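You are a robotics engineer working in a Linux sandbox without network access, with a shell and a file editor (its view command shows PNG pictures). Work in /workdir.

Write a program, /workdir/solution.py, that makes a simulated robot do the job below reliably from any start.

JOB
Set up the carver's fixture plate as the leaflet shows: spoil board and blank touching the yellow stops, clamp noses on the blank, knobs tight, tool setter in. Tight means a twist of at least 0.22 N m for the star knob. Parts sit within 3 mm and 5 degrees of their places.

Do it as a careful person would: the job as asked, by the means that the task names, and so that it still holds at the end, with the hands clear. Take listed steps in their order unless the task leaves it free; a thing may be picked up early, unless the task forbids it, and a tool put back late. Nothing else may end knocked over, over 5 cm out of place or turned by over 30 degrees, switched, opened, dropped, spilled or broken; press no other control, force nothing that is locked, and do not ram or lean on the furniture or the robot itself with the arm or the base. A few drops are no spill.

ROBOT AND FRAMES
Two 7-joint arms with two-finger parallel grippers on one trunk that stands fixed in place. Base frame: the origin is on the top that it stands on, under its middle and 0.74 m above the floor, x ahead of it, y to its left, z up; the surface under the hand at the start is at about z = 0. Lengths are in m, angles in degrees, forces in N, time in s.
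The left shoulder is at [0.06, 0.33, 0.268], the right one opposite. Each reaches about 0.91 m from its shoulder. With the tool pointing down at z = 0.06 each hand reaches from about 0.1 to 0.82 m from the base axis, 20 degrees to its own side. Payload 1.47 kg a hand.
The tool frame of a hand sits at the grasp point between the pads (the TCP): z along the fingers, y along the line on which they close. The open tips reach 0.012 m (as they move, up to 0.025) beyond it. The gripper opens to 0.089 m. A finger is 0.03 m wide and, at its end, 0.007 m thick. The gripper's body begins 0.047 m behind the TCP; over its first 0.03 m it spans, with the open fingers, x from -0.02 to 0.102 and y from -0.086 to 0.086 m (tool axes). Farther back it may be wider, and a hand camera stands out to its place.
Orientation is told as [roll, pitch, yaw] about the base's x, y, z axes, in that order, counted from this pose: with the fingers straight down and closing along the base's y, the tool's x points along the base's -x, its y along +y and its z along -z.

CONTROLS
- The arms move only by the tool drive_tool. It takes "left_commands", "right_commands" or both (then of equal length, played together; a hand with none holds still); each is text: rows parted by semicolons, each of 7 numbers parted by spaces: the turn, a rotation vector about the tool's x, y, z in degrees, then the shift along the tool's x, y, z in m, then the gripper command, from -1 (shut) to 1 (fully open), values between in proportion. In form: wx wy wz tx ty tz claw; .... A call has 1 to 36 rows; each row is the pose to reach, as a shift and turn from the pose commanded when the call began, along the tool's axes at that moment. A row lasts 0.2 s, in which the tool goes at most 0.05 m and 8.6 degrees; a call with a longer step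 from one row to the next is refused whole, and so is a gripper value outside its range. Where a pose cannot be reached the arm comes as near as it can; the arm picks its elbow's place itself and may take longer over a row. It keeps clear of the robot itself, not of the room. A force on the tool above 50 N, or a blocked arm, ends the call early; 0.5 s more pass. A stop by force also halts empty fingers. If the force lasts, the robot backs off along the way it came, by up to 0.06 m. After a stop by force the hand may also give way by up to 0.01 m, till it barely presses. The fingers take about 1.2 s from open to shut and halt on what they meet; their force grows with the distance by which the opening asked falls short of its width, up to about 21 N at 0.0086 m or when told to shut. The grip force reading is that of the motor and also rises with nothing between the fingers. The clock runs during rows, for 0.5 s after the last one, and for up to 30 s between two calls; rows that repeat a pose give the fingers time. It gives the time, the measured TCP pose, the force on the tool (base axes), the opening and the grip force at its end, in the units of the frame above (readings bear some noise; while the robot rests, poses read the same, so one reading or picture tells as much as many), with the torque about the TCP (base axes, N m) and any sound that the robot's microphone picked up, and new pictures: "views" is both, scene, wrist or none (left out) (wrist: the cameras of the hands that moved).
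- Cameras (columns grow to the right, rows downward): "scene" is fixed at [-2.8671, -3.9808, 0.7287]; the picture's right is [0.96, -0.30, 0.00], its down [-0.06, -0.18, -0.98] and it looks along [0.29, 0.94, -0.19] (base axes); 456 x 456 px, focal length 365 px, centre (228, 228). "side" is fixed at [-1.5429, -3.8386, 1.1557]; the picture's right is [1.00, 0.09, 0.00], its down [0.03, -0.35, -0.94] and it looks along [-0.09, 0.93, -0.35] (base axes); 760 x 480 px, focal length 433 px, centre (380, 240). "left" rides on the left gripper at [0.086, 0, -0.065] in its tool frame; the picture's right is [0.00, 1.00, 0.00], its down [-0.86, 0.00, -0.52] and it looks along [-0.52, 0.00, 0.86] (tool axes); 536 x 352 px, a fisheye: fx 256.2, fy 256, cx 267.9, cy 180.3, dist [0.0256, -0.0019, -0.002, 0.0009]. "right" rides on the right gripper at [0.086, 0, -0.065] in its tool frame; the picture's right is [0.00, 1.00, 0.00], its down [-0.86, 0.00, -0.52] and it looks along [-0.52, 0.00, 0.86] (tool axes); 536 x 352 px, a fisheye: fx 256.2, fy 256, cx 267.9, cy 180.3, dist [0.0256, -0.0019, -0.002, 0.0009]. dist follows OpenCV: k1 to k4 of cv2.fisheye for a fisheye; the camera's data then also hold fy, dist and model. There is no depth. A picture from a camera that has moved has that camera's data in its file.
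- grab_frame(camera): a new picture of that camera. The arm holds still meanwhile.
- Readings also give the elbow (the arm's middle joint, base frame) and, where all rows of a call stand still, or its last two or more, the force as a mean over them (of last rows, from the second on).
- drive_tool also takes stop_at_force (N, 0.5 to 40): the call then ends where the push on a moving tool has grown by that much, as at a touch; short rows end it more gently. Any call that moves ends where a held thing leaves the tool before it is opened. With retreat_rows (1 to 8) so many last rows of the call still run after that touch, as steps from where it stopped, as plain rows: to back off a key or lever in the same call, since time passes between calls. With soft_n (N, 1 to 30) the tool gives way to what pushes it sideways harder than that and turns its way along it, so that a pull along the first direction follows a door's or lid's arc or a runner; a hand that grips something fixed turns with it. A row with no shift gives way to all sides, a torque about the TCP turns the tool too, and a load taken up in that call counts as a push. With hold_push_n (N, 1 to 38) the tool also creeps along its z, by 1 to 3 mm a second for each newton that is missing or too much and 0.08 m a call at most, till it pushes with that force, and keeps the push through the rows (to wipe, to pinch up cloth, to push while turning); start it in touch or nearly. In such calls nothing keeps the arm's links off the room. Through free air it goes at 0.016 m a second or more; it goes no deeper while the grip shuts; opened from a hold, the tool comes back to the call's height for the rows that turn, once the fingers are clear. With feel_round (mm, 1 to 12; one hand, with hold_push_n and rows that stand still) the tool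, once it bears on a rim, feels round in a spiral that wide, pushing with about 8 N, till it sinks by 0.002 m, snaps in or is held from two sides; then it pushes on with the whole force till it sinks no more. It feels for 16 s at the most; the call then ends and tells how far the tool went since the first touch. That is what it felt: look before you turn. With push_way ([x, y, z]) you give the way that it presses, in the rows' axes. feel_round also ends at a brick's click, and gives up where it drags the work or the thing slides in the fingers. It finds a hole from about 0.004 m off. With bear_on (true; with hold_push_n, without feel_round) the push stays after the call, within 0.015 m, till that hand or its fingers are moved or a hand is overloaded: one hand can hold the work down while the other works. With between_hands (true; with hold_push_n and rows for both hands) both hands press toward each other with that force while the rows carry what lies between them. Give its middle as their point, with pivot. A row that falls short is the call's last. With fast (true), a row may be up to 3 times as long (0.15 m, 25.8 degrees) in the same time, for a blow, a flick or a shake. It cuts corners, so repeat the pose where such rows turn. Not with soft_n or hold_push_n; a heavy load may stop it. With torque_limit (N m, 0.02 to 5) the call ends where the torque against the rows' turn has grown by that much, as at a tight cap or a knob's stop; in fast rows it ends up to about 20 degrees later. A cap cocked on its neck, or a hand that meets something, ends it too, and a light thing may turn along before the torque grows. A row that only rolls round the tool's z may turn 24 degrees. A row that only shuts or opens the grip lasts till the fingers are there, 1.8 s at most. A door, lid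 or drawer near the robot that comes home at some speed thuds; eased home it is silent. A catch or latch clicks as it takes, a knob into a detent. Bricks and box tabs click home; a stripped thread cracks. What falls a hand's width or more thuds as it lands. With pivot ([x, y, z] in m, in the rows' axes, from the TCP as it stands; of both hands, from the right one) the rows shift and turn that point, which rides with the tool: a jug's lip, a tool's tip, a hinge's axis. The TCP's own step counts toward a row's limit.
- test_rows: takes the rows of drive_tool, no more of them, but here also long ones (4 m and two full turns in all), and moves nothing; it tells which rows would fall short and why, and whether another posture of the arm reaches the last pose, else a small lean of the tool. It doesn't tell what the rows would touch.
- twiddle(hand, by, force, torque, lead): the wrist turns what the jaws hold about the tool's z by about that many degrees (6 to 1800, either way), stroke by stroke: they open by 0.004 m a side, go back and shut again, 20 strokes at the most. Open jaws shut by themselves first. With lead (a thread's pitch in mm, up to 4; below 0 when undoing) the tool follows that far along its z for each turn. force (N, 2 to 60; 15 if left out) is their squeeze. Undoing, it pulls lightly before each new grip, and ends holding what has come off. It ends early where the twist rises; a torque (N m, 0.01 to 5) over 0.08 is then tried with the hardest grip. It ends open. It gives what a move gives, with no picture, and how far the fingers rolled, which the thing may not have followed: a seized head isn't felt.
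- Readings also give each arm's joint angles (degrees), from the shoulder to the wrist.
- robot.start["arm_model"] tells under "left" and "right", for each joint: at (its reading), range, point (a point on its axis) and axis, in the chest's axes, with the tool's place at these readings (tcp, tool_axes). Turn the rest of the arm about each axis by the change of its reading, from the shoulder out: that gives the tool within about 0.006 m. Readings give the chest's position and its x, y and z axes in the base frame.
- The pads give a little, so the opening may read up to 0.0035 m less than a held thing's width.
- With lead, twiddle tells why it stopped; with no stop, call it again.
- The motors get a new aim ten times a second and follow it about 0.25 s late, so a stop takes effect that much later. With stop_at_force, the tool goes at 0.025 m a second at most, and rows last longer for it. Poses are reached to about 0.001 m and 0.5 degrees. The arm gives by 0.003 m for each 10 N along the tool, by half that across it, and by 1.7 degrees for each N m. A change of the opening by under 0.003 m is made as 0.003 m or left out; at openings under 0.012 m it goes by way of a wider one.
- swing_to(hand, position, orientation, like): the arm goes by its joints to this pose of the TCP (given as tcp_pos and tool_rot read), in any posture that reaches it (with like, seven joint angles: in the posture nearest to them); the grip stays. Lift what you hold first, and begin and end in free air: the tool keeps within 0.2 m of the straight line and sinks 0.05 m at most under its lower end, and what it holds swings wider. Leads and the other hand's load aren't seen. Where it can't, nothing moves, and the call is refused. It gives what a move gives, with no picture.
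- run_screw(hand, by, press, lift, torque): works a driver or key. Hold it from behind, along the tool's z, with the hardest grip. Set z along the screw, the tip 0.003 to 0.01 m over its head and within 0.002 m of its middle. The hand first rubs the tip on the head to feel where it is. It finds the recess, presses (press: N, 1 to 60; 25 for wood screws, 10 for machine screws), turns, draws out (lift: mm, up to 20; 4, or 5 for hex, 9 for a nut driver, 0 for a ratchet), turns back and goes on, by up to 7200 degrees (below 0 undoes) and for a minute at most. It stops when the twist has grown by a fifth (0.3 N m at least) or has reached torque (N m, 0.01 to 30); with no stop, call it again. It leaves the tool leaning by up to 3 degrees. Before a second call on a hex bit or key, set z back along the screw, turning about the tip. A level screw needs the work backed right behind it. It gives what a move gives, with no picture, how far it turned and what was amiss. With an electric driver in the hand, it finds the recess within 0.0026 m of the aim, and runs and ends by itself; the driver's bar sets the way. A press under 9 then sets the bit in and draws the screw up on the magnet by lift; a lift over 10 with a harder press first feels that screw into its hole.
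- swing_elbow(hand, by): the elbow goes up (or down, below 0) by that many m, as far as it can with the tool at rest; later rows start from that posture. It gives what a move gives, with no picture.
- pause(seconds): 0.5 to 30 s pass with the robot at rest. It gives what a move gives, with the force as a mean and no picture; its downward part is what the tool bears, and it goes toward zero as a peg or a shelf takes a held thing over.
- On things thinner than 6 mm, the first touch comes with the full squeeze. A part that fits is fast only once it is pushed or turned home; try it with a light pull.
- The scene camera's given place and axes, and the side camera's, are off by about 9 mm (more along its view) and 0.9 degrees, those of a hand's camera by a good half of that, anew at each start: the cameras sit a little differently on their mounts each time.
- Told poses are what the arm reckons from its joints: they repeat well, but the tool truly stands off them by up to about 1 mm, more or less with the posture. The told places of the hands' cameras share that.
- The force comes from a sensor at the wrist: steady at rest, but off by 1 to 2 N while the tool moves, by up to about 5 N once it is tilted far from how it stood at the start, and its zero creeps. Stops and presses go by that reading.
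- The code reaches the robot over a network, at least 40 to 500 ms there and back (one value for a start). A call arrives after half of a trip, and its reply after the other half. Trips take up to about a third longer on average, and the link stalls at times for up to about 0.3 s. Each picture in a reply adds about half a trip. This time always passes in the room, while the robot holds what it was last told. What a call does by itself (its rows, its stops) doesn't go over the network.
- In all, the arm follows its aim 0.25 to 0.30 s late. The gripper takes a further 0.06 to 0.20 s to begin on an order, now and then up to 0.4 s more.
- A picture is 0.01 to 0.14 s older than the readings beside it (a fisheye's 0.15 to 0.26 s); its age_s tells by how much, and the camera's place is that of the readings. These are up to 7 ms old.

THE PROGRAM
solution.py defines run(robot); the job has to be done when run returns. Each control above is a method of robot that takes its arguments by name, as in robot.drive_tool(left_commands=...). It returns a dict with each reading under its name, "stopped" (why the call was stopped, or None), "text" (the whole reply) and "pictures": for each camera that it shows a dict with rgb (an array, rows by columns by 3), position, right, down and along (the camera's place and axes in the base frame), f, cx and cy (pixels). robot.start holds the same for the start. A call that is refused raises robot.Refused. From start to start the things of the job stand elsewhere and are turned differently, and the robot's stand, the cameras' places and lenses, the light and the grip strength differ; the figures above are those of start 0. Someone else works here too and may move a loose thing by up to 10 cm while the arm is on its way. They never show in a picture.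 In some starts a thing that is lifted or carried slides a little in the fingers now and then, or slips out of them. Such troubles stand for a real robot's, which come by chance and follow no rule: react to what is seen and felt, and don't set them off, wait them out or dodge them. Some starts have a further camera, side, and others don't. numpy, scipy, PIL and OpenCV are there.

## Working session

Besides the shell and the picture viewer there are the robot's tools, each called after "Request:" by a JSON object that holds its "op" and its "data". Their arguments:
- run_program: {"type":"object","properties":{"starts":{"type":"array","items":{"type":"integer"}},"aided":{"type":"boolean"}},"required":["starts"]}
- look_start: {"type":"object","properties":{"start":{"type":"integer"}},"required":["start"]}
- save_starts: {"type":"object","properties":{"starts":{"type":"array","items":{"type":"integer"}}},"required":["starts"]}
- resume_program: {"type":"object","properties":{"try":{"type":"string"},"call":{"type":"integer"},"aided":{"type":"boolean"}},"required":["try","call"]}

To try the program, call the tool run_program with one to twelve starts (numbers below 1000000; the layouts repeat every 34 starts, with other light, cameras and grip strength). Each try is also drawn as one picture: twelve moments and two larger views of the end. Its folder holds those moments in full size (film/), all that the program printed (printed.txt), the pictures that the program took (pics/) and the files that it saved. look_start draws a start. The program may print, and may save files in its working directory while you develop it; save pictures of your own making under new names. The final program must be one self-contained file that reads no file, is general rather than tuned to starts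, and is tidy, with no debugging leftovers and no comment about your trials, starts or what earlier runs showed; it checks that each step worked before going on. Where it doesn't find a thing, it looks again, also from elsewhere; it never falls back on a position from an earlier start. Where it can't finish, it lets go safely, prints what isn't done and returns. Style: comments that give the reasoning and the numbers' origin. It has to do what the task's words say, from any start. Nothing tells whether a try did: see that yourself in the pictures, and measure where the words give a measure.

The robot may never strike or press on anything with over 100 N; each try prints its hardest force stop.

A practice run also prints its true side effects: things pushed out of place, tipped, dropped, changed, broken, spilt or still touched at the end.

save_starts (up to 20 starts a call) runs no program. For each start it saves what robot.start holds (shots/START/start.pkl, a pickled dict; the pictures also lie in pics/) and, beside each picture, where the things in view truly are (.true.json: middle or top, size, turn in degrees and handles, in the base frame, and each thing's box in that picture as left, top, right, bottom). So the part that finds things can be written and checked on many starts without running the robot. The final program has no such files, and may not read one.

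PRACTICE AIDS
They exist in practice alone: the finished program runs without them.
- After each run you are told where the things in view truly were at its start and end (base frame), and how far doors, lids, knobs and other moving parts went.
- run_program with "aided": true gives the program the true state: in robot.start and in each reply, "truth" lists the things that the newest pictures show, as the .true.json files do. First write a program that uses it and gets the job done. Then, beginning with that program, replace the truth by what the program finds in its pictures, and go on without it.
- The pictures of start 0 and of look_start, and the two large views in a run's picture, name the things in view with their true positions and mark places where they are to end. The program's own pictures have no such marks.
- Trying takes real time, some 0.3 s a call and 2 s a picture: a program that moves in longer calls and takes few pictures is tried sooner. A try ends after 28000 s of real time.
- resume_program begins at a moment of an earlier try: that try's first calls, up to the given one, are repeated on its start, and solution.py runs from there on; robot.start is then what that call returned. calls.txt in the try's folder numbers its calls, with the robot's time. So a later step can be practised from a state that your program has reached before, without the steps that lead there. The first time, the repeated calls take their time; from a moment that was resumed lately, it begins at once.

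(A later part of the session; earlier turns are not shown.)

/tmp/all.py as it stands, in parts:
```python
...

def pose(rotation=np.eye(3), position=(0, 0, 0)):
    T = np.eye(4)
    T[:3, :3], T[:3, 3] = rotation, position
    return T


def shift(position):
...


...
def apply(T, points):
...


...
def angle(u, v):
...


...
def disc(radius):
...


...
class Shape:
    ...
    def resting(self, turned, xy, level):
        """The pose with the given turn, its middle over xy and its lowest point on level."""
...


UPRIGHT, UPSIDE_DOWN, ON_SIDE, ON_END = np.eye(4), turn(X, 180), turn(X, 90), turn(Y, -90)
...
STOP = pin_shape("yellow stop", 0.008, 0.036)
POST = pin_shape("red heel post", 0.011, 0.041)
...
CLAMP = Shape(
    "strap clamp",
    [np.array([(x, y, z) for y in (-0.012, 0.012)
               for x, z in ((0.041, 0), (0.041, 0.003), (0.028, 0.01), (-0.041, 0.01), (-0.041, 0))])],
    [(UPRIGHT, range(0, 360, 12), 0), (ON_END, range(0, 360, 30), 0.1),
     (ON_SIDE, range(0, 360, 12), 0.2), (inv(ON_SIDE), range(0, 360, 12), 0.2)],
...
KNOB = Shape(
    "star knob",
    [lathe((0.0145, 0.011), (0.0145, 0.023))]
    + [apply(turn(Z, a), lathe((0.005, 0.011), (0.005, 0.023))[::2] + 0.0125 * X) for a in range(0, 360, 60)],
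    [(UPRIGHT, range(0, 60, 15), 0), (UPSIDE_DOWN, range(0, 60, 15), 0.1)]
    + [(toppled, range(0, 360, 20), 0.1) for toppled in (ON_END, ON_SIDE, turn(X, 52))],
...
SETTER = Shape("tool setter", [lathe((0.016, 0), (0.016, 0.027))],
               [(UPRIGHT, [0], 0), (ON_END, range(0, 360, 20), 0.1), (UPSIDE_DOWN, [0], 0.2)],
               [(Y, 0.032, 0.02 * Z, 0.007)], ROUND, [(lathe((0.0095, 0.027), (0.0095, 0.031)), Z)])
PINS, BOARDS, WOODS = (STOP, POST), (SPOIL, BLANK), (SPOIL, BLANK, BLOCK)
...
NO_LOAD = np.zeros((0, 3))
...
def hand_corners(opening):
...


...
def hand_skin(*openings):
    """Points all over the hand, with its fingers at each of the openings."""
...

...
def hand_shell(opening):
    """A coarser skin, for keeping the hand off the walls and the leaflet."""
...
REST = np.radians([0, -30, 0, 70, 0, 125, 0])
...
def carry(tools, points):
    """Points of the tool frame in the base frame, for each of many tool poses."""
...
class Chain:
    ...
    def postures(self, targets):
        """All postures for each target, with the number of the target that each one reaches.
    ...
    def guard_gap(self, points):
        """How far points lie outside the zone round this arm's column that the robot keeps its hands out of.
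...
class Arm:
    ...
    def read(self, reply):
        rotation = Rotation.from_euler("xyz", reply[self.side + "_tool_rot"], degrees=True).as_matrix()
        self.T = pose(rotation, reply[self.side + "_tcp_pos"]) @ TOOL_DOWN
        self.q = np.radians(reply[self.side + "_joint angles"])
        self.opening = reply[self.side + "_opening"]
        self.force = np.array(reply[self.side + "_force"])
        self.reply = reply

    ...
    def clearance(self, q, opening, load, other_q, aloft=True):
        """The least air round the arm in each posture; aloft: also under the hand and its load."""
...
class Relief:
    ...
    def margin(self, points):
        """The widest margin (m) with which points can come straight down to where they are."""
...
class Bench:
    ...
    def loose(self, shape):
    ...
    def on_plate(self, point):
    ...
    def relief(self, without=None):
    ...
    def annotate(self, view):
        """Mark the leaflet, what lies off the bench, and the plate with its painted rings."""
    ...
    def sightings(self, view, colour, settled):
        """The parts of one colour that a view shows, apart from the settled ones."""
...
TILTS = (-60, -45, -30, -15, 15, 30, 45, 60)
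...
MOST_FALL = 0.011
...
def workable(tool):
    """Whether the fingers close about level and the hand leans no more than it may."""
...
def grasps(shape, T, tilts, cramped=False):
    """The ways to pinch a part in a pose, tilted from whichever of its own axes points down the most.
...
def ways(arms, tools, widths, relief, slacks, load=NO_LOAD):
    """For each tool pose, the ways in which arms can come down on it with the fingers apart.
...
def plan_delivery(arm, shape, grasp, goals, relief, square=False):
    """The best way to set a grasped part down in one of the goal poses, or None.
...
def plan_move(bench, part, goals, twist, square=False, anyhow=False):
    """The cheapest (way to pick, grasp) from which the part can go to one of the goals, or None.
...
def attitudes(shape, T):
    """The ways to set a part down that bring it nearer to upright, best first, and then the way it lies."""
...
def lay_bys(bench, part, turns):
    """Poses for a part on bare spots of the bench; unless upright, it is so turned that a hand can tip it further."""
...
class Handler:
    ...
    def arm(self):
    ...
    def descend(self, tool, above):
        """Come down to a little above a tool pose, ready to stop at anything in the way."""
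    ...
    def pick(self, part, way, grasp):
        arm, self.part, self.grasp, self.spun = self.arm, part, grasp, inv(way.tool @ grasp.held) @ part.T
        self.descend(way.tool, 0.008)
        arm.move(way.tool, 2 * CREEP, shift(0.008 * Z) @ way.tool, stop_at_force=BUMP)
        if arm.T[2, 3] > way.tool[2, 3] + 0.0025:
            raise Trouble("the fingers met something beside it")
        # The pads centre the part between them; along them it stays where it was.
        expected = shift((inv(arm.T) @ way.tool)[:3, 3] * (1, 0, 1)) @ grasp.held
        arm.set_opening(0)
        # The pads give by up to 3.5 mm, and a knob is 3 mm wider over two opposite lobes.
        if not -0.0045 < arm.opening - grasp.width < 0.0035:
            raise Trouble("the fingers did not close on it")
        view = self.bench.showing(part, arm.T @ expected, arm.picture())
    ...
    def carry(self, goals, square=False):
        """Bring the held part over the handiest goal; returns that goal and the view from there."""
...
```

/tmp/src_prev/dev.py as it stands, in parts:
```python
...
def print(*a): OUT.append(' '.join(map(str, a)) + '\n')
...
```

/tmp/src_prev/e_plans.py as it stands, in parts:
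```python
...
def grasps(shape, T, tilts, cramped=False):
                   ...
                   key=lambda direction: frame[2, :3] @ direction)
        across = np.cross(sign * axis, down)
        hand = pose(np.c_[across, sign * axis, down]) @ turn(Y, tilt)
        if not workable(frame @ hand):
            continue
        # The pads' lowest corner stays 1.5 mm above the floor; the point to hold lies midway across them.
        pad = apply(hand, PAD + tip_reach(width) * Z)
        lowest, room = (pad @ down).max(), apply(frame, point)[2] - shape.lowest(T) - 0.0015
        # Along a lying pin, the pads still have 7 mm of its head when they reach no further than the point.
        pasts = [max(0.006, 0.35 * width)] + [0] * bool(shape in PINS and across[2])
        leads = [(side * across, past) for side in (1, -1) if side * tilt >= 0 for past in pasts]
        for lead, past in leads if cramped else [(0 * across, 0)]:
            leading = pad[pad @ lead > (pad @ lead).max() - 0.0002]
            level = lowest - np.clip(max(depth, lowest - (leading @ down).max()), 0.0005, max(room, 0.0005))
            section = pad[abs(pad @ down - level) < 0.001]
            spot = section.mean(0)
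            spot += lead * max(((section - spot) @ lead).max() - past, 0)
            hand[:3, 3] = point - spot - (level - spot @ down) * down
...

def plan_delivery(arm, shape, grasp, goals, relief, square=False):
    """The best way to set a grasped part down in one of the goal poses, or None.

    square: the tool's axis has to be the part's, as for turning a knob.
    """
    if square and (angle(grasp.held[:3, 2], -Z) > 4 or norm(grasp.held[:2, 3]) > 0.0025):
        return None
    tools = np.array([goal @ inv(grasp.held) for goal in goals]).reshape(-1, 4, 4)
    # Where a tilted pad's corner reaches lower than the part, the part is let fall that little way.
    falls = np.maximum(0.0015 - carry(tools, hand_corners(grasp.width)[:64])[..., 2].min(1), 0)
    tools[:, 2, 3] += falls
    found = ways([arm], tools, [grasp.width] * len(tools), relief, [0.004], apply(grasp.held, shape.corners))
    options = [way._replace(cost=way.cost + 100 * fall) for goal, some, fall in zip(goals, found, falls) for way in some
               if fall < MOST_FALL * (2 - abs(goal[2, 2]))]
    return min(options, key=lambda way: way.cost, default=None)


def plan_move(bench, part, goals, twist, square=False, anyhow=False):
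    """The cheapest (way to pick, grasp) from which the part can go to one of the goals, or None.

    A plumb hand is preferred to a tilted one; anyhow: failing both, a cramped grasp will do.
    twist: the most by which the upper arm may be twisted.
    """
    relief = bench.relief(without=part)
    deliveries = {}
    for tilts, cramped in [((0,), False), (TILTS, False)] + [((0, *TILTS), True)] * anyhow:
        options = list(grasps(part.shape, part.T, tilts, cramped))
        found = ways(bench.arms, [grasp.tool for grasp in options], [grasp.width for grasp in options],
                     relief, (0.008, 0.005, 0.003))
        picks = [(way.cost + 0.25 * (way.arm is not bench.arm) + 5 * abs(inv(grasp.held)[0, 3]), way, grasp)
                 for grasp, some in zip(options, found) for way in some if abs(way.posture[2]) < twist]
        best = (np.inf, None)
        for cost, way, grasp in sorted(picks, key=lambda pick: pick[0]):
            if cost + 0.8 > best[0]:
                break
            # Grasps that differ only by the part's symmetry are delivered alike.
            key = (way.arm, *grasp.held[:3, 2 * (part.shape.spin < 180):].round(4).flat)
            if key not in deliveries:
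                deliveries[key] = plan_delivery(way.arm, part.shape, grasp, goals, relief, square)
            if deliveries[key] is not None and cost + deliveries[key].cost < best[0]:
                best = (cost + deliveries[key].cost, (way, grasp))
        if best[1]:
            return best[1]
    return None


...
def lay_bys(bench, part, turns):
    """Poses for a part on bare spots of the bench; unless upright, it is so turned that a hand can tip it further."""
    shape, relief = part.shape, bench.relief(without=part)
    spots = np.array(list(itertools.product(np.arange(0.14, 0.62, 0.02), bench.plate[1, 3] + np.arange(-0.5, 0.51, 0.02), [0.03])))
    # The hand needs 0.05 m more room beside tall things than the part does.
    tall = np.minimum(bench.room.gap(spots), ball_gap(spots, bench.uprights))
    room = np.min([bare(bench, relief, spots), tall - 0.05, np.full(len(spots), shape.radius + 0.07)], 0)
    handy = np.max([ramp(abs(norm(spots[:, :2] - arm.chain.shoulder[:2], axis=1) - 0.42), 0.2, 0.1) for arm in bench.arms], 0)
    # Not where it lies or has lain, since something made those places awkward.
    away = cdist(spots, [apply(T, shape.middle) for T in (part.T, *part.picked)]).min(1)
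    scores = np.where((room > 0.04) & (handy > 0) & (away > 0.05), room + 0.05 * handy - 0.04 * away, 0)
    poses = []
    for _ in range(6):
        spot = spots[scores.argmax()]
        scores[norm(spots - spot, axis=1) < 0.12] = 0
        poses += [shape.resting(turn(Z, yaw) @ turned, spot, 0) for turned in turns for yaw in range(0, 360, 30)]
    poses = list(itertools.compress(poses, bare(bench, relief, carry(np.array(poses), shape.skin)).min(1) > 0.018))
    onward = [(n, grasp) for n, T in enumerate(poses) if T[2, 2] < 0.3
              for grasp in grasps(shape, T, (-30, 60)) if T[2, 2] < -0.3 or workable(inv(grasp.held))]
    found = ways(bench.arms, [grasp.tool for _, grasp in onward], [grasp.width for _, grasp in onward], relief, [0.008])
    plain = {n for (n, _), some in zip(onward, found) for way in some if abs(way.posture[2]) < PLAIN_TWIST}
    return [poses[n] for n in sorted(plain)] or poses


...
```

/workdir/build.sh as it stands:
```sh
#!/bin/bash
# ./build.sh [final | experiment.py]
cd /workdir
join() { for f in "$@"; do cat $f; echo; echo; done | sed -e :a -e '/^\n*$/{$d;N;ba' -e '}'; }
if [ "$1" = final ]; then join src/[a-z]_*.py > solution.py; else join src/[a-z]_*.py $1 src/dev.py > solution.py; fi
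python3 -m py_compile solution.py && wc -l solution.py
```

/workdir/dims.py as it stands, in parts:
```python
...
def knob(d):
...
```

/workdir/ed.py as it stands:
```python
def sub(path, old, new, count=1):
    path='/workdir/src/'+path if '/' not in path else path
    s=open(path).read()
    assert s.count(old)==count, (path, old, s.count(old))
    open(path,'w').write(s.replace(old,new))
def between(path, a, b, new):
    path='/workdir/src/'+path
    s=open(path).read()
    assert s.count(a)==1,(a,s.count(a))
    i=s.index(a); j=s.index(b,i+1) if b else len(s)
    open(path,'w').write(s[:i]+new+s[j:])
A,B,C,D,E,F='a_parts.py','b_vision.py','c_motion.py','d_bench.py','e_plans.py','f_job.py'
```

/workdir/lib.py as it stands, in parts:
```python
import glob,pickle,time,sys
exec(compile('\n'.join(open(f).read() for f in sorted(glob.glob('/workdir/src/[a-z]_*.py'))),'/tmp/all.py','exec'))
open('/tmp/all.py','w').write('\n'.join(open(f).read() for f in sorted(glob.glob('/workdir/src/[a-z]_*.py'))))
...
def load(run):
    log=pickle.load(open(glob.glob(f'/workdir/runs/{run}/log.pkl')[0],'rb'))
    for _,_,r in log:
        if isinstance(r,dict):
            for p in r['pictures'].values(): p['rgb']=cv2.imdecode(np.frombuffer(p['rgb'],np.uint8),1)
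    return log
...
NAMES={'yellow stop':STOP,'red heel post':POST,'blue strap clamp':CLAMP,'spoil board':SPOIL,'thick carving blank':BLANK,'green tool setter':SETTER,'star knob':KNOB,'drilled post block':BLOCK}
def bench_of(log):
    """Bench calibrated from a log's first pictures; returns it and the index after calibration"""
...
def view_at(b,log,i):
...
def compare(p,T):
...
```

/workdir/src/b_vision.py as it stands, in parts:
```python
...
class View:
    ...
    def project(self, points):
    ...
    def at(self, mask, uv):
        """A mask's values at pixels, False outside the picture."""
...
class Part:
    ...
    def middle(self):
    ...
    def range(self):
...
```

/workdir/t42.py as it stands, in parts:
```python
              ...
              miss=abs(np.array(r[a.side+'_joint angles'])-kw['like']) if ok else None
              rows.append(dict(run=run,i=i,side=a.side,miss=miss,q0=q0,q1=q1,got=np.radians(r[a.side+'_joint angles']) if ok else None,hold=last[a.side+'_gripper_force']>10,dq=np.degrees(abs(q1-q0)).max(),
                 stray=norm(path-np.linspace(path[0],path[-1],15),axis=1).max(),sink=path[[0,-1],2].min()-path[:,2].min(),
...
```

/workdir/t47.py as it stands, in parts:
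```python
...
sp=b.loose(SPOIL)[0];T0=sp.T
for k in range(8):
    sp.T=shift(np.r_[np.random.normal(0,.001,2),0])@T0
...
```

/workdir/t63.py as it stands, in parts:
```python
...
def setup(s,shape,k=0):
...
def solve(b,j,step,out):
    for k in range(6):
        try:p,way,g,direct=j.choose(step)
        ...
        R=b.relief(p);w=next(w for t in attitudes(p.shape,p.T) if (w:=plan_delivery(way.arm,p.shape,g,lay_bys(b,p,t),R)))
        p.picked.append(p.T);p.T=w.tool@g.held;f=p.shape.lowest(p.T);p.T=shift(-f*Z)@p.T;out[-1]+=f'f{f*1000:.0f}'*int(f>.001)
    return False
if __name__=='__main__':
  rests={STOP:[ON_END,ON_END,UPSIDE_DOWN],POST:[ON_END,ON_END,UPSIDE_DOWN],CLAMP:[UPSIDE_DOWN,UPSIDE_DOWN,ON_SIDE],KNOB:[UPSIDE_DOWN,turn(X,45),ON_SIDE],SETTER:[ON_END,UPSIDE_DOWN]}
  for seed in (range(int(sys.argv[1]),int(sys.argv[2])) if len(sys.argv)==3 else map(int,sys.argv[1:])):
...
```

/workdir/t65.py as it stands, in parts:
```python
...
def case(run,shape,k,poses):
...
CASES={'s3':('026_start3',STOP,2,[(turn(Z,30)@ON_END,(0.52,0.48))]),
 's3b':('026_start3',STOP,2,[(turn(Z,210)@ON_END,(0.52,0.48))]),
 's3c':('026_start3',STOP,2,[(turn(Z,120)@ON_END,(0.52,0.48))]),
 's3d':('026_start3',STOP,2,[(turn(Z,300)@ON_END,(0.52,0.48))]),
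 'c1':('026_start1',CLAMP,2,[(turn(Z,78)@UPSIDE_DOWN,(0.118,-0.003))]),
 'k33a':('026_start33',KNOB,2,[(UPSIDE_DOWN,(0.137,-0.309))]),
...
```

```bash
cd /workdir && export OMP_NUM_THREADS=1 && python3 - <<'EOF'
from ed import *
sub(F,'''        self.descend(way.tool, 0.008)
''','''        self.descend(way.tool, 0.008)
        part.views = []
''')
s=open('lib.py').read().replace("import glob,pickle,time,sys","import glob,pickle,time,sys,os\nSRC=os.environ.get('SRC','/workdir/src')").replace("'/workdir/src/[a-z]_*.py'","SRC+'/[a-z]_*.py'");open('lib.py','w').write(s)
EOF
cat > t68.py <<'EOF'
# single-view sightings of loose parts against truth over whole runs: python3 t68.py runs...
from lib import *
import lib;lib.dev=lambda *a:None
st=collections.defaultdict(list);t0=time.process_time()
for run in sys.argv[1:]:
    log=load(run);b,pics=bench_of(log)
    for i in pics[::3]:
        r=log[i][2];side=next(iter(r['pictures']));p=r['pictures'][side]
        if r[side+'_tcp_pos'][2]<.1 or r[side+'_gripper_force']>3:continue
        v=view_at(b,log,i);b.annotate(v)
        for shape in (STOP,POST,CLAMP,KNOB,SETTER):
            ts=[t for t in r.get('truth',[]) if NAMES.get(t['name']) is shape and not b.on_plate(np.array(t['centre'])) and t['centre'][2]<.045 and norm(np.subtract(t['centre'],p['position']))<.36 and v.at(cv2.erode(v.clear.astype(np.uint8),disc(14))>0,v.project(np.array(t['centre'])))]
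            if not ts:continue
            S=b.sightings(v,(shape,),[])
            for t in ts:
                c=[x for x in S if norm(x.middle-t['centre'])<.03]
                ok=bool(c) and norm(c[0].middle-t['centre'])<.005 and abs(c[0].lean-t['tilt'])<10
                st[shape.name].append((bool(c),ok,c[0].misfit if c else 1))
                if c and not ok:print(run,i,compare(c[0],[t]))
for k,a in st.items():a=np.array(a);print(k,len(a),'found',a[:,0].sum(),'ok',a[:,1].sum(),'misfit',np.percentile(a[a[:,1]>0,2],[50,75,90]).round(2))
print('cpu',time.process_time()-t0)
EOF
R="023_start12 023_start18 023_start20 023_start23 024_start28 024_start30 024_start32 024_start0"
SRC=/tmp/src_prev timeout 570 python3 t68.py $R > a1.txt 2>&1 & timeout 570 python3 t68.py $R > a2.txt 2>&1; wait; cat a1.txt; echo; cat a2.txt
```

```text
023_start12 53 red heel post  [0.189 0.327] err [-9.5 18.6 -0.5] dyaw 0.0 lean 180/0 misfit 0.39 range 0.35 n1
023_start12 77 yellow stop    [0.144 0.103] err [-13.1   7.1 -10. ] dyaw 0.0 lean 90/0 misfit 0.19 range 0.28 n1
023_start12 83 yellow stop    [0.141 0.104] err [-16.4   7.9 -10. ] dyaw 0.0 lean 90/0 misfit 0.19 range 0.31 n1
023_start23 36 red heel post  [0.118 0.067] err [-16.3 -18.7 -10. ] dyaw 0.0 lean 90/19 misfit 0.32 range 0.32 n1
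023_start23 116 red heel post  [0.13 0.09] err [-3.5  3.6 -0.5] dyaw 0.0 lean 0/19 misfit 0.39 range 0.22 n1
024_start28 56 red heel post  [0.22  0.127] err [-19.1  17.4 -10. ] dyaw 0.0 lean 90/19 misfit 0.31 range 0.30 n1
024_start28 62 red heel post  [0.226 0.12 ] err [-12.9  10.5 -10. ] dyaw 0.0 lean 90/19 misfit 0.34 range 0.31 n1
024_start28 121 red heel post  [0.24  0.117] err [ 0.6  7.1 -0.5] dyaw 0.0 lean 0/19 misfit 0.48 range 0.18 n1
024_start30 52 yellow stop    [0.284 0.168] err [ -5.2   9.5 -10. ] dyaw 0.0 lean 90/0 misfit 0.20 range 0.27 n1
024_start0 320 star knob      [ 0.172 -0.371] err [-3.3  3.8 -0.5] dyaw -1.8 lean 0/0 misfit 0.10 range 0.33 n1
yellow stop 39 found 38.0 ok 35.0 misfit [0.14 0.23 0.3 ]
red heel post 79 found 79.0 ok 73.0 misfit [0.06 0.09 0.14]
strap clamp 37 found 37.0 ok 37.0 misfit [0.08 0.15 0.3 ]
tool setter 24 found 24.0 ok 24.0 misfit [0.23 0.34 0.47]
star knob 58 found 58.0 ok 57.0 misfit [0.1  0.16 0.22]
cpu 33.60085959

023_start12 53 red heel post  [0.189 0.327] err [-9.5 18.6 -0.5] dyaw 0.0 lean 180/0 misfit 0.39 range 0.35 n1
023_start12 77 yellow stop    [0.144 0.103] err [-13.1   7.1 -10. ] dyaw 0.0 lean 90/0 misfit 0.19 range 0.28 n1
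023_start12 83 yellow stop    [0.141 0.104] err [-16.4   7.9 -10. ] dyaw 0.0 lean 90/0 misfit 0.19 range 0.31 n1
023_start23 36 red heel post  [0.118 0.067] err [-16.3 -18.7 -10. ] dyaw 0.0 lean 90/19 misfit 0.32 range 0.32 n1
023_start23 116 red heel post  [0.13 0.09] err [-3.5  3.6 -0.5] dyaw 0.0 lean 0/19 misfit 0.39 range 0.22 n1
024_start28 56 red heel post  [0.22  0.127] err [-19.1  17.4 -10. ] dyaw 0.0 lean 90/19 misfit 0.31 range 0.30 n1
024_start28 62 red heel post  [0.226 0.12 ] err [-12.9  10.5 -10. ] dyaw 0.0 lean 90/19 misfit 0.34 range 0.31 n1
024_start28 121 red heel post  [0.24  0.117] err [ 0.6  7.1 -0.5] dyaw 0.0 lean 0/19 misfit 0.48 range 0.18 n1
024_start30 52 yellow stop    [0.284 0.168] err [ -5.2   9.5 -10. ] dyaw 0.0 lean 90/0 misfit 0.20 range 0.27 n1
yellow stop 39 found 38.0 ok 35.0 misfit [0.14 0.23 0.3 ]
red heel post 79 found 79.0 ok 73.0 misfit [0.06 0.09 0.14]
strap clamp 37 found 37.0 ok 37.0 misfit [0.08 0.15 0.3 ]
tool setter 24 found 24.0 ok 24.0 misfit [0.23 0.34 0.47]
star knob 58 found 58.0 ok 58.0 misfit [0.13 0.18 0.24]
cpu 37.239681819
```

```bash
cd /workdir && export OMP_NUM_THREADS=1 && sed -i 's/turn(X,45),ON_SIDE\]/turn(X,52),ON_SIDE,ON_END]/' t63.py && (timeout 570 python3 t65.py > a1.txt 2>&1;  timeout 400 python3 t63.py 100 140 >> a1.txt 2>&1) & (cd /workdir; sleep 1; OMP_NUM_THREADS=1 timeout 570 python3 t63.py 140 200 > a2.txt 2>&1); wait; cd /workdir; head -10 a1.txt; cat a1.txt a2.txt | awk '{n++} /BAD|Err/ || NF>16 {print} END{print n}'
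```

```text
ok  s3 stoL> stoL30> stoL 4s
ok  s3b stoL> stoL30> stoL 3s
ok  s3c stoL30> stoL 1s
ok  s3d stoL> stoL30> stoL 3s
ok  c1 claL45> claR30> claR> claR60(2.9) 22s
BAD k33a !![ 0.137 -0.309  0.012]l180 12s
ok  k33b knoL30>f9 knoR30>f8 knoR 4s
BAD k1 !![ 0.15  -0.294  0.016]l90 8s
ok  k5 knoR60>(2.5)f5 knoR 4s
ok  s4 stoL30>(2.1) stoL 1s
BAD k33a !![ 0.137 -0.309  0.012]l180 12s
BAD k1 !![ 0.15  -0.294  0.016]l90 8s
ok  107 s3 strap clamp l180 [ 0.075 -0.057  0.005] claL15> claL> claL30> claL> claL30>f5 claL 27s
BAD 149 s10 tool setter l90 [ 0.149 -0.268  0.016] !![ 0.149 -0.268  0.016]l90 6s
BAD 162 s18 strap clamp l180 [ 0.435 -0.208  0.005] claL> claL> claL30> claL> claL> claL> 30s
108
```

```bash
cd /workdir && export OMP_NUM_THREADS=1 && python3 - <<'EOF'
s=open('t63.py').read()
s=s.replace("out[-1]+=f'f{f*1000:.0f}'*int(f>.001)","out[-1]+=f'f{f*1000:.0f}'*int(f>.001)+(f'{p.middle[:2].round(2)}l{p.lean:.0f},{p.T[2,:3].round(1)}' if os.environ.get('V') else '')").replace("for k in range(6):","for k in range(8):")
open('t63.py','w').write(s)
EOF
V=1 python3 t63.py 162 107 102 | sed 's/ cla/\n  cla/g' & cat > t69.py <<'EOF'
from t65 import *
b,j,step=case(*CASES['k1']);p=j.part;R=b.relief(p)
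G=list(grasps(p.shape,p.T,(0,*TILTS),True));print(len(G),p.T.round(2))
for g in G:
    gaps=[a.chain.guard_gap(apply(g.tool,hand_shell(round(g.width+.006,2)))).min() for a in b.arms]
    w=ways(b.arms,[g.tool],[g.width],R,(0.008,0.005,0.003))[0]
    if min(gaps)>-.01:print(g.width,g.tool[:3,2].round(2),g.tool[:3,0].round(1),np.round(gaps,4),R.margin(apply(g.tool,hand_skin(g.width,g.width+.006))),len(w))
EOF
python3 t69.py; wait
```

```text
32 [[ 1.    0.    0.    0.15]
 [ 0.    0.   -1.   -0.28]
 [ 0.    1.    0.    0.02]
 [ 0.    0.    0.    1.  ]]
0.023 [-0.5  -0.   -0.87] [ 0.9 -0.  -0.5] [ 0.499  -0.0012] 0.0 0
0.023 [-0.26 -0.   -0.97] [ 1.  -0.  -0.3] [ 0.4969 -0.0037] 0.012 0
0.023 [-0.71 -0.   -0.71] [-0.7  0.   0.7] [ 0.5001 -0.0067] 0.0 0
0.023 [-0.87 -0.   -0.5 ] [-0.5  0.   0.9] [ 0.5017 -0.0074] 0.0 0
ok  162 s18 strap
  clamp l180 [ 0.435 -0.208  0.005]
  claL>[0.26 0.21]l180,[ 0.  0. -1.]
  claL>[0.54 0.41]l180,[ 0.  0. -1.]
  claL30>[0.36 0.41]l90,[1. 0. 0.]
  claL>[0.48 0.41]l90,[1. 0. 0.]
  claL>[0.56 0.37]l90,[1. 0. 0.]
  claL>[0.3  0.39]l90,[1. 0. 0.]
  claL>[0.42 0.41]l90,[1. 0. 0.]
  claL60 40s
ok  107 s3 strap
  clamp l180 [ 0.075 -0.057  0.005]
  claL15>[0.34 0.44]l180,[-0.  0. -1.]
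  claL>[0.58 0.32]l180,[-0.  0. -1.]
  claL30>[ 0.14 -0.14]l90,[1. 0. 0.]
  claL>[0.58 0.44]l90,[1. 0. 0.]
  claL30>f5[0.6  0.36]l0,[-0.  0.  1.]
  claL 32s
ok  102 s15 strap
  clamp l180 [ 0.27  -0.113  0.005]
  claL30>[ 0.18 -0.04]l90,[1. 0. 0.]
  claL30>f5[0.14 0.64]l0,[-0.  0.  1.]
  claL 8s
```

```bash
cd /workdir && export OMP_NUM_THREADS=1 && cat > t69.py <<'EOF'
from t63 import *
b,j,step=setup(18,CLAMP,2);p=b.loose(CLAMP)[0];j.part=p
p.T=CLAMP.resting(UPSIDE_DOWN,(.54,.41),0);R=b.relief(p)
print(b.plate[:3,3],b.room.left,b.room.leaflet[:3,3])
L=lay_bys(b,p,[ON_END]);print(len(L))
for T in L[::5]:
    p.T=T;G=list(grasps(CLAMP,T,(-30,60)));G=[g for g in G if workable(inv(g.held))]
    F=ways(b.arms,[g.tool for g in G],[g.width for g in G],R,[.008]);U=lay_bys(b,p,[UPRIGHT])
    print(p.middle.round(2),round(np.degrees(np.arctan2(T[1,1],T[0,1]))))
    for g,f in zip(G,F):
        for w in f:
            d=plan_delivery(w.arm,CLAMP,g,U,R);fall=0.0015-apply(inv(g.held),hand_corners(g.width)[:64])[:,2].min()
            print('   ',g.width,round(angle(g.tool[:3,2],-Z)),inv(g.held)[:3,3].round(3),w.arm.side,round(w.cost,2),round(w.posture[2],1),'fall %.3f'%fall,d and round(d.cost,2))
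EOF
python3 t69.py
```

```text
[ 0.28  -0.05   0.018] 0.5499999999999999 [ 0.4957 -0.0837  0.    ]
60
[ 0.52 -0.47  0.04] 90
    0.024 30 [0.036 0.    0.006] right 1.9 -1.7 fall 0.022 None
    0.024 60 [ 0.033 -0.     0.017] right 2.47 -1.6 fall 0.014 None
    0.024 30 [0.019 0.    0.006] right 1.79 -1.6 fall 0.022 None
    0.024 60 [ 0.016 -0.     0.017] right 2.47 -1.6 fall 0.014 None
    0.024 30 [0.048 0.    0.006] right 1.45 -0.7 fall 0.022 None
    0.024 60 [ 0.045 -0.     0.017] right 2.47 -1.6 fall 0.014 None
[ 0.52 -0.47  0.04] -30
    0.024 30 [0.048 0.    0.006] right 1.6 -0.1 fall 0.022 None
[ 0.38 -0.47  0.04] 120
    0.024 30 [0.036 0.    0.006] right 1.24 -0.1 fall 0.022 None
    0.024 60 [ 0.033 -0.     0.017] right 2.85 -1.5 fall 0.014 None
    0.024 30 [0.019 0.    0.006] right 1.35 0.3 fall 0.022 None
    0.024 60 [ 0.016 -0.     0.017] right 2.87 -1.5 fall 0.014 None
    0.024 30 [0.048 0.    0.006] right 1.27 -0.3 fall 0.022 None
    0.024 60 [ 0.045 -0.     0.017] right 2.83 -1.6 fall 0.014 None
[ 0.38 -0.47  0.04] -90
    0.024 30 [0.036 0.    0.006] right 0.96 0.1 fall 0.022 None
    0.024 60 [ 0.033 -0.     0.017] right 1.89 -0.9 fall 0.014 None
    0.024 30 [0.019 0.    0.006] right 0.95 0.1 fall 0.022 None
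    0.024 60 [ 0.016 -0.     0.017] right 1.9 -0.9 fall 0.014 None
    0.024 30 [0.048 0.    0.006] right 0.97 0.2 fall 0.022 None
    0.024 60 [ 0.045 -0.     0.017] right 1.89 -0.9 fall 0.014 None
[ 0.38 -0.47  0.04] 60
    0.024 30 [0.036 0.    0.006] right 1.74 -0.8 fall 0.022 None
    0.024 30 [0.019 0.    0.006] right 1.86 -0.7 fall 0.022 None
    0.024 30 [0.048 0.    0.006] right 1.64 -0.7 fall 0.022 None
[0.48 0.41 0.04] -150
    0.024 30 [0.036 0.    0.006] left 1.04 -0.1 fall 0.022 None
    0.024 60 [ 0.033 -0.     0.017] left 1.71 -1.1 fall 0.014 None
    0.024 30 [0.019 0.    0.006] left 1.06 -0.2 fall 0.022 None
    0.024 60 [ 0.016 -0.     0.017] left 1.83 -0.4 fall 0.014 None
    0.024 30 [0.048 0.    0.006] left 1.03 -0.1 fall 0.022 None
    0.024 60 [ 0.045 -0.     0.017] left 1.71 -1.1 fall 0.014 None
[0.26 0.21 0.04] 120
    0.024 30 [0.036 0.    0.006] right 1.26 -0.2 fall 0.022 None
    0.024 60 [ 0.033 -0.     0.017] left 2.01 -1.6 fall 0.014 None
    0.024 60 [ 0.033 -0.     0.017] right 2.19 0.2 fall 0.014 None
    0.024 30 [0.019 0.    0.006] right 1.24 0.1 fall 0.022 None
    0.024 60 [ 0.016 -0.     0.017] left 2.07 -1.4 fall 0.014 None
    0.024 60 [ 0.016 -0.     0.017] right 2.26 0.4 fall 0.014 None
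    0.024 30 [0.048 0.    0.006] right 1.23 -0.1 fall 0.022 None
    0.024 60 [ 0.045 -0.     0.017] left 1.98 -1.7 fall 0.014 None
    0.024 60 [ 0.045 -0.     0.017] right 2.18 -0.1 fall 0.014 None
[0.26 0.21 0.04] -90
    0.024 30 [0.036 0.    0.006] left 1.06 0.4 fall 0.022 None
    0.024 30 [0.036 0.    0.006] right 1.06 0.0 fall 0.022 None
    0.024 60 [ 0.033 -0.     0.017] left 2.25 -1.5 fall 0.014 None
    0.024 60 [ 0.033 -0.     0.017] right 1.62 1.0 fall 0.014 None
    0.024 30 [0.019 0.    0.006] left 1.1 0.5 fall 0.022 None
    0.024 30 [0.019 0.    0.006] right 1.07 0.1 fall 0.022 None
    0.024 60 [ 0.016 -0.     0.017] left 2.26 -1.5 fall 0.014 None
    0.024 60 [ 0.016 -0.     0.017] right 1.65 1.0 fall 0.014 None
    0.024 30 [0.048 0.    0.006] left 1.06 0.4 fall 0.022 None
    0.024 30 [0.048 0.    0.006] right 1.06 0.0 fall 0.022 None
    0.024 60 [ 0.045 -0.     0.017] left 2.25 -1.5 fall 0.014 None
    0.024 60 [ 0.045 -0.     0.017] right 1.61 1.0 fall 0.014 None
[0.36 0.41 0.04] 120
    0.024 30 [0.036 0.    0.006] right 1.32 -0.0 fall 0.022 None
    0.024 30 [0.019 0.    0.006] right 1.33 -0.1 fall 0.022 None
    0.024 30 [0.048 0.    0.006] right 1.32 0.0 fall 0.022 None
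[0.36 0.41 0.04] -90
    0.024 30 [0.036 0.    0.006] left 1.03 -0.5 fall 0.022 None
    0.024 60 [ 0.033 -0.     0.017] left 1.97 -1.0 fall 0.014 None
    0.024 30 [0.019 0.    0.006] left 1.01 -0.4 fall 0.022 None
    0.024 60 [ 0.016 -0.     0.017] left 1.97 -1.0 fall 0.014 None
    0.024 30 [0.048 0.    0.006] left 1.05 -0.6 fall 0.022 None
    0.024 60 [ 0.045 -0.     0.017] left 1.97 -1.0 fall 0.014 None
[ 0.28 -0.55  0.04] 150
    0.024 30 [0.036 0.    0.006] right 1.35 -1.2 fall 0.022 None
    0.024 60 [ 0.033 -0.     0.017] right 1.87 1.4 fall 0.014 None
    0.024 30 [0.019 0.    0.006] right 1.2 -0.5 fall 0.022 None
    0.024 60 [ 0.016 -0.     0.017] right 1.87 1.4 fall 0.014 None
    0.024 30 [0.048 0.    0.006] right 1.24 -0.8 fall 0.022 None
    0.024 60 [ 0.045 -0.     0.017] right 1.87 1.4 fall 0.014 None
[ 0.28 -0.55  0.04] -60
    0.024 30 [0.036 0.    0.006] right 1.34 -0.9 fall 0.022 None
    0.024 60 [ 0.033 -0.     0.017] right 1.76 -1.4 fall 0.014 None
    0.024 30 [0.019 0.    0.006] right 1.27 0.6 fall 0.022 None
    0.024 60 [ 0.016 -0.     0.017] right 1.76 -1.4 fall 0.014 None
    0.024 30 [0.048 0.    0.006] right 1.3 -0.8 fall 0.022 None
    0.024 60 [ 0.045 -0.     0.017] right 1.76 -1.4 fall 0.014 None
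```

```bash
cd /workdir && export OMP_NUM_THREADS=1 && python3 - <<'EOF'
from ed import *
between(E,'def plan_delivery(','def plan_move(','''def releases(grasp, goals):
    """(tool pose, fall) for each goal in which a grasped part can be let go.

    Where a tilted pad's corner reaches lower than the part, the part is let fall that little way.
    """
    tools = np.reshape(goals, (-1, 4, 4)) @ inv(grasp.held)
    falls = np.maximum(0.0015 - carry(tools, hand_corners(grasp.width)[:64])[..., 2].min(1), 0)
    return [(shift(fall * Z) @ tool, fall) for goal, tool, fall in zip(goals, tools, falls)
            if workable(tool) and fall < MOST_FALL * (2 - abs(goal[2, 2]))]


def plan_delivery(arm, shape, grasp, goals, relief, square=False):
    """The best way to set a grasped part down in one of the goal poses, or None.

    square: the tool's axis has to be the part's, as for turning a knob.
    """
    if square and (angle(grasp.held[:3, 2], -Z) > 4 or norm(grasp.held[:2, 3]) > 0.0025):
        return None
    options = releases(grasp, goals)
    found = ways([arm], [tool for tool, _ in options], [grasp.width] * len(options), relief, [0.004], apply(grasp.held, shape.corners))
    found = [way._replace(cost=way.cost + 100 * fall) for (_, fall), some in zip(options, found) for way in some]
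    return min(found, key=lambda way: way.cost, default=None)


''')
sub(E,'''    onward = [(n, grasp) for n, T in enumerate(poses) if T[2, 2] < 0.3
              for grasp in grasps(shape, T, (-30, 60)) if T[2, 2] < -0.3 or workable(inv(grasp.held))]
''','''    onward = []
    for n, T in ((n, T) for n, T in enumerate(poses) if T[2, 2] < 0.3):
        nearer = [shape.resting(turned, (0, 0), 0) for turned in attitudes(shape, T)[int(T[2, 2] < -0.3)]]
        onward += [(n, grasp) for grasp in grasps(shape, T, (-30, 60), shape is CLAMP) if releases(grasp, nearer)]
''')
sub(E,'''        # Along a lying pin, the pads still have 7 mm of its head when they reach no further than the point.
        pasts = [max(0.006, 0.35 * width)] + [0] * bool(shape in PINS and across[2])''',
'''        # Along a lying round part or on its ends, the pads have enough of it when they only just reach the point.
        pasts = [max(0.006, 0.35 * width)] + [0.002 * axis[2]] * bool(shape.spin < 180 and not down[2])''')
EOF
(timeout 570 python3 t65.py > a1.txt 2>&1;  timeout 400 python3 t63.py 100 140 >> a1.txt 2>&1) & timeout 570 python3 t63.py 140 210 > a2.txt 2>&1; wait; head -10 a1.txt; cat a1.txt a2.txt | awk '{n++} /BAD|Err/ || NF>15 {print} END{print n}'
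```

```text
ok  s3 stoL> stoL30> stoL 4s
ok  s3b stoL> stoL30> stoL 4s
ok  s3c stoL30> stoL 1s
ok  s3d stoL> stoL30> stoL 4s
ok  c1 claL45> claR30> claL30>f5 claR 19s
BAD k33a !![ 0.137 -0.309  0.012]l180 12s
ok  k33b knoL30>f9 knoR30>f8 knoR 4s
BAD k1 !![ 0.15  -0.294  0.016]l90 8s
ok  k5 knoR60>(2.5)f5 knoR 4s
ok  s4 stoL30>(2.1) stoL 2s
BAD k33a !![ 0.137 -0.309  0.012]l180 12s
BAD k1 !![ 0.15  -0.294  0.016]l90 8s
ok  106 s18 red heel post l180 [ 0.471 -0.023  0.02 ] posR30>f12 posR60> posR 6s
ok  201 s10 red heel post l180 [ 0.089 -0.034  0.02 ] posL30>f6 posR30> posR 8s
ok  206 s18 red heel post l180 [ 0.404 -0.088  0.02 ] posL15> posL60>(2.3)f12 posL30>(2.0) posL 31s
118
```

```bash
cd /workdir && export OMP_NUM_THREADS=1 && cat > t69.py <<'EOF'
from t65 import *
b,j,step=case(*CASES['k1']);p=j.part;R=b.relief(p)
G=list(grasps(p.shape,p.T,(0,*TILTS),True));print(len(G),b.plate[:3,3])
for g in G:
    gaps=[a.chain.guard_gap(apply(g.tool,hand_shell(round(g.width+.006,2)))).min() for a in b.arms]
    w=ways(b.arms,[g.tool],[g.width],R,(0.008,0.005,0.003))[0]
    if min(gaps)>-.004:
        print(g.width,g.tool[:3,2].round(2),g.tool[:3,0].round(1),np.round(gaps,4),R.margin(apply(g.tool,hand_skin(g.width,g.width+.006))),len(w))
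        for a in b.arms:
            q,_=a.chain.postures(g.tool[None])
            if len(q):
                c=a.clearance(q,g.width+.006,NO_LOAD,REST,False);print('    ',a.side,len(q),c.max())
EOF
python3 t69.py
```

```text
64 [ 0.3331 -0.0018  0.018 ]
0.023 [-0.5  -0.   -0.87] [ 0.9 -0.  -0.5] [ 0.499  -0.0012] 0.0 0
     left 16 0.012923329561866039
     right 32 0.012880958939299027
0.023 [-0.5  -0.   -0.87] [ 0.9 -0.  -0.5] [0.5001 0.0047] 0.0 0
     left 15 0.01885187863289113
     right 32 0.018808354293817803
0.023 [-0.26 -0.   -0.97] [ 1.  -0.  -0.3] [ 0.4969 -0.0037] 0.012 0
     left 16 0.01042451185404432
0.023 [-0.26 -0.   -0.97] [ 1.  -0.  -0.3] [0.4978 0.0022] 0.012 0
     left 16 0.01630334846627951
0.023 [-0.71 -0.   -0.71] [-0.7  0.   0.7] [ 0.5012 -0.0008] 0.0 0
     left 15 0.013386118805344934
     right 20 0.013338705168459948
0.023 [-0.87 -0.   -0.5 ] [-0.5  0.   0.9] [ 0.5028 -0.0015] 0.0 0
     left 10 0.01260171754271275
     right 22 0.012555716306410102
```

```bash
cd /workdir && ./build.sh x_drop.py
```

```text
2389 solution.py
```

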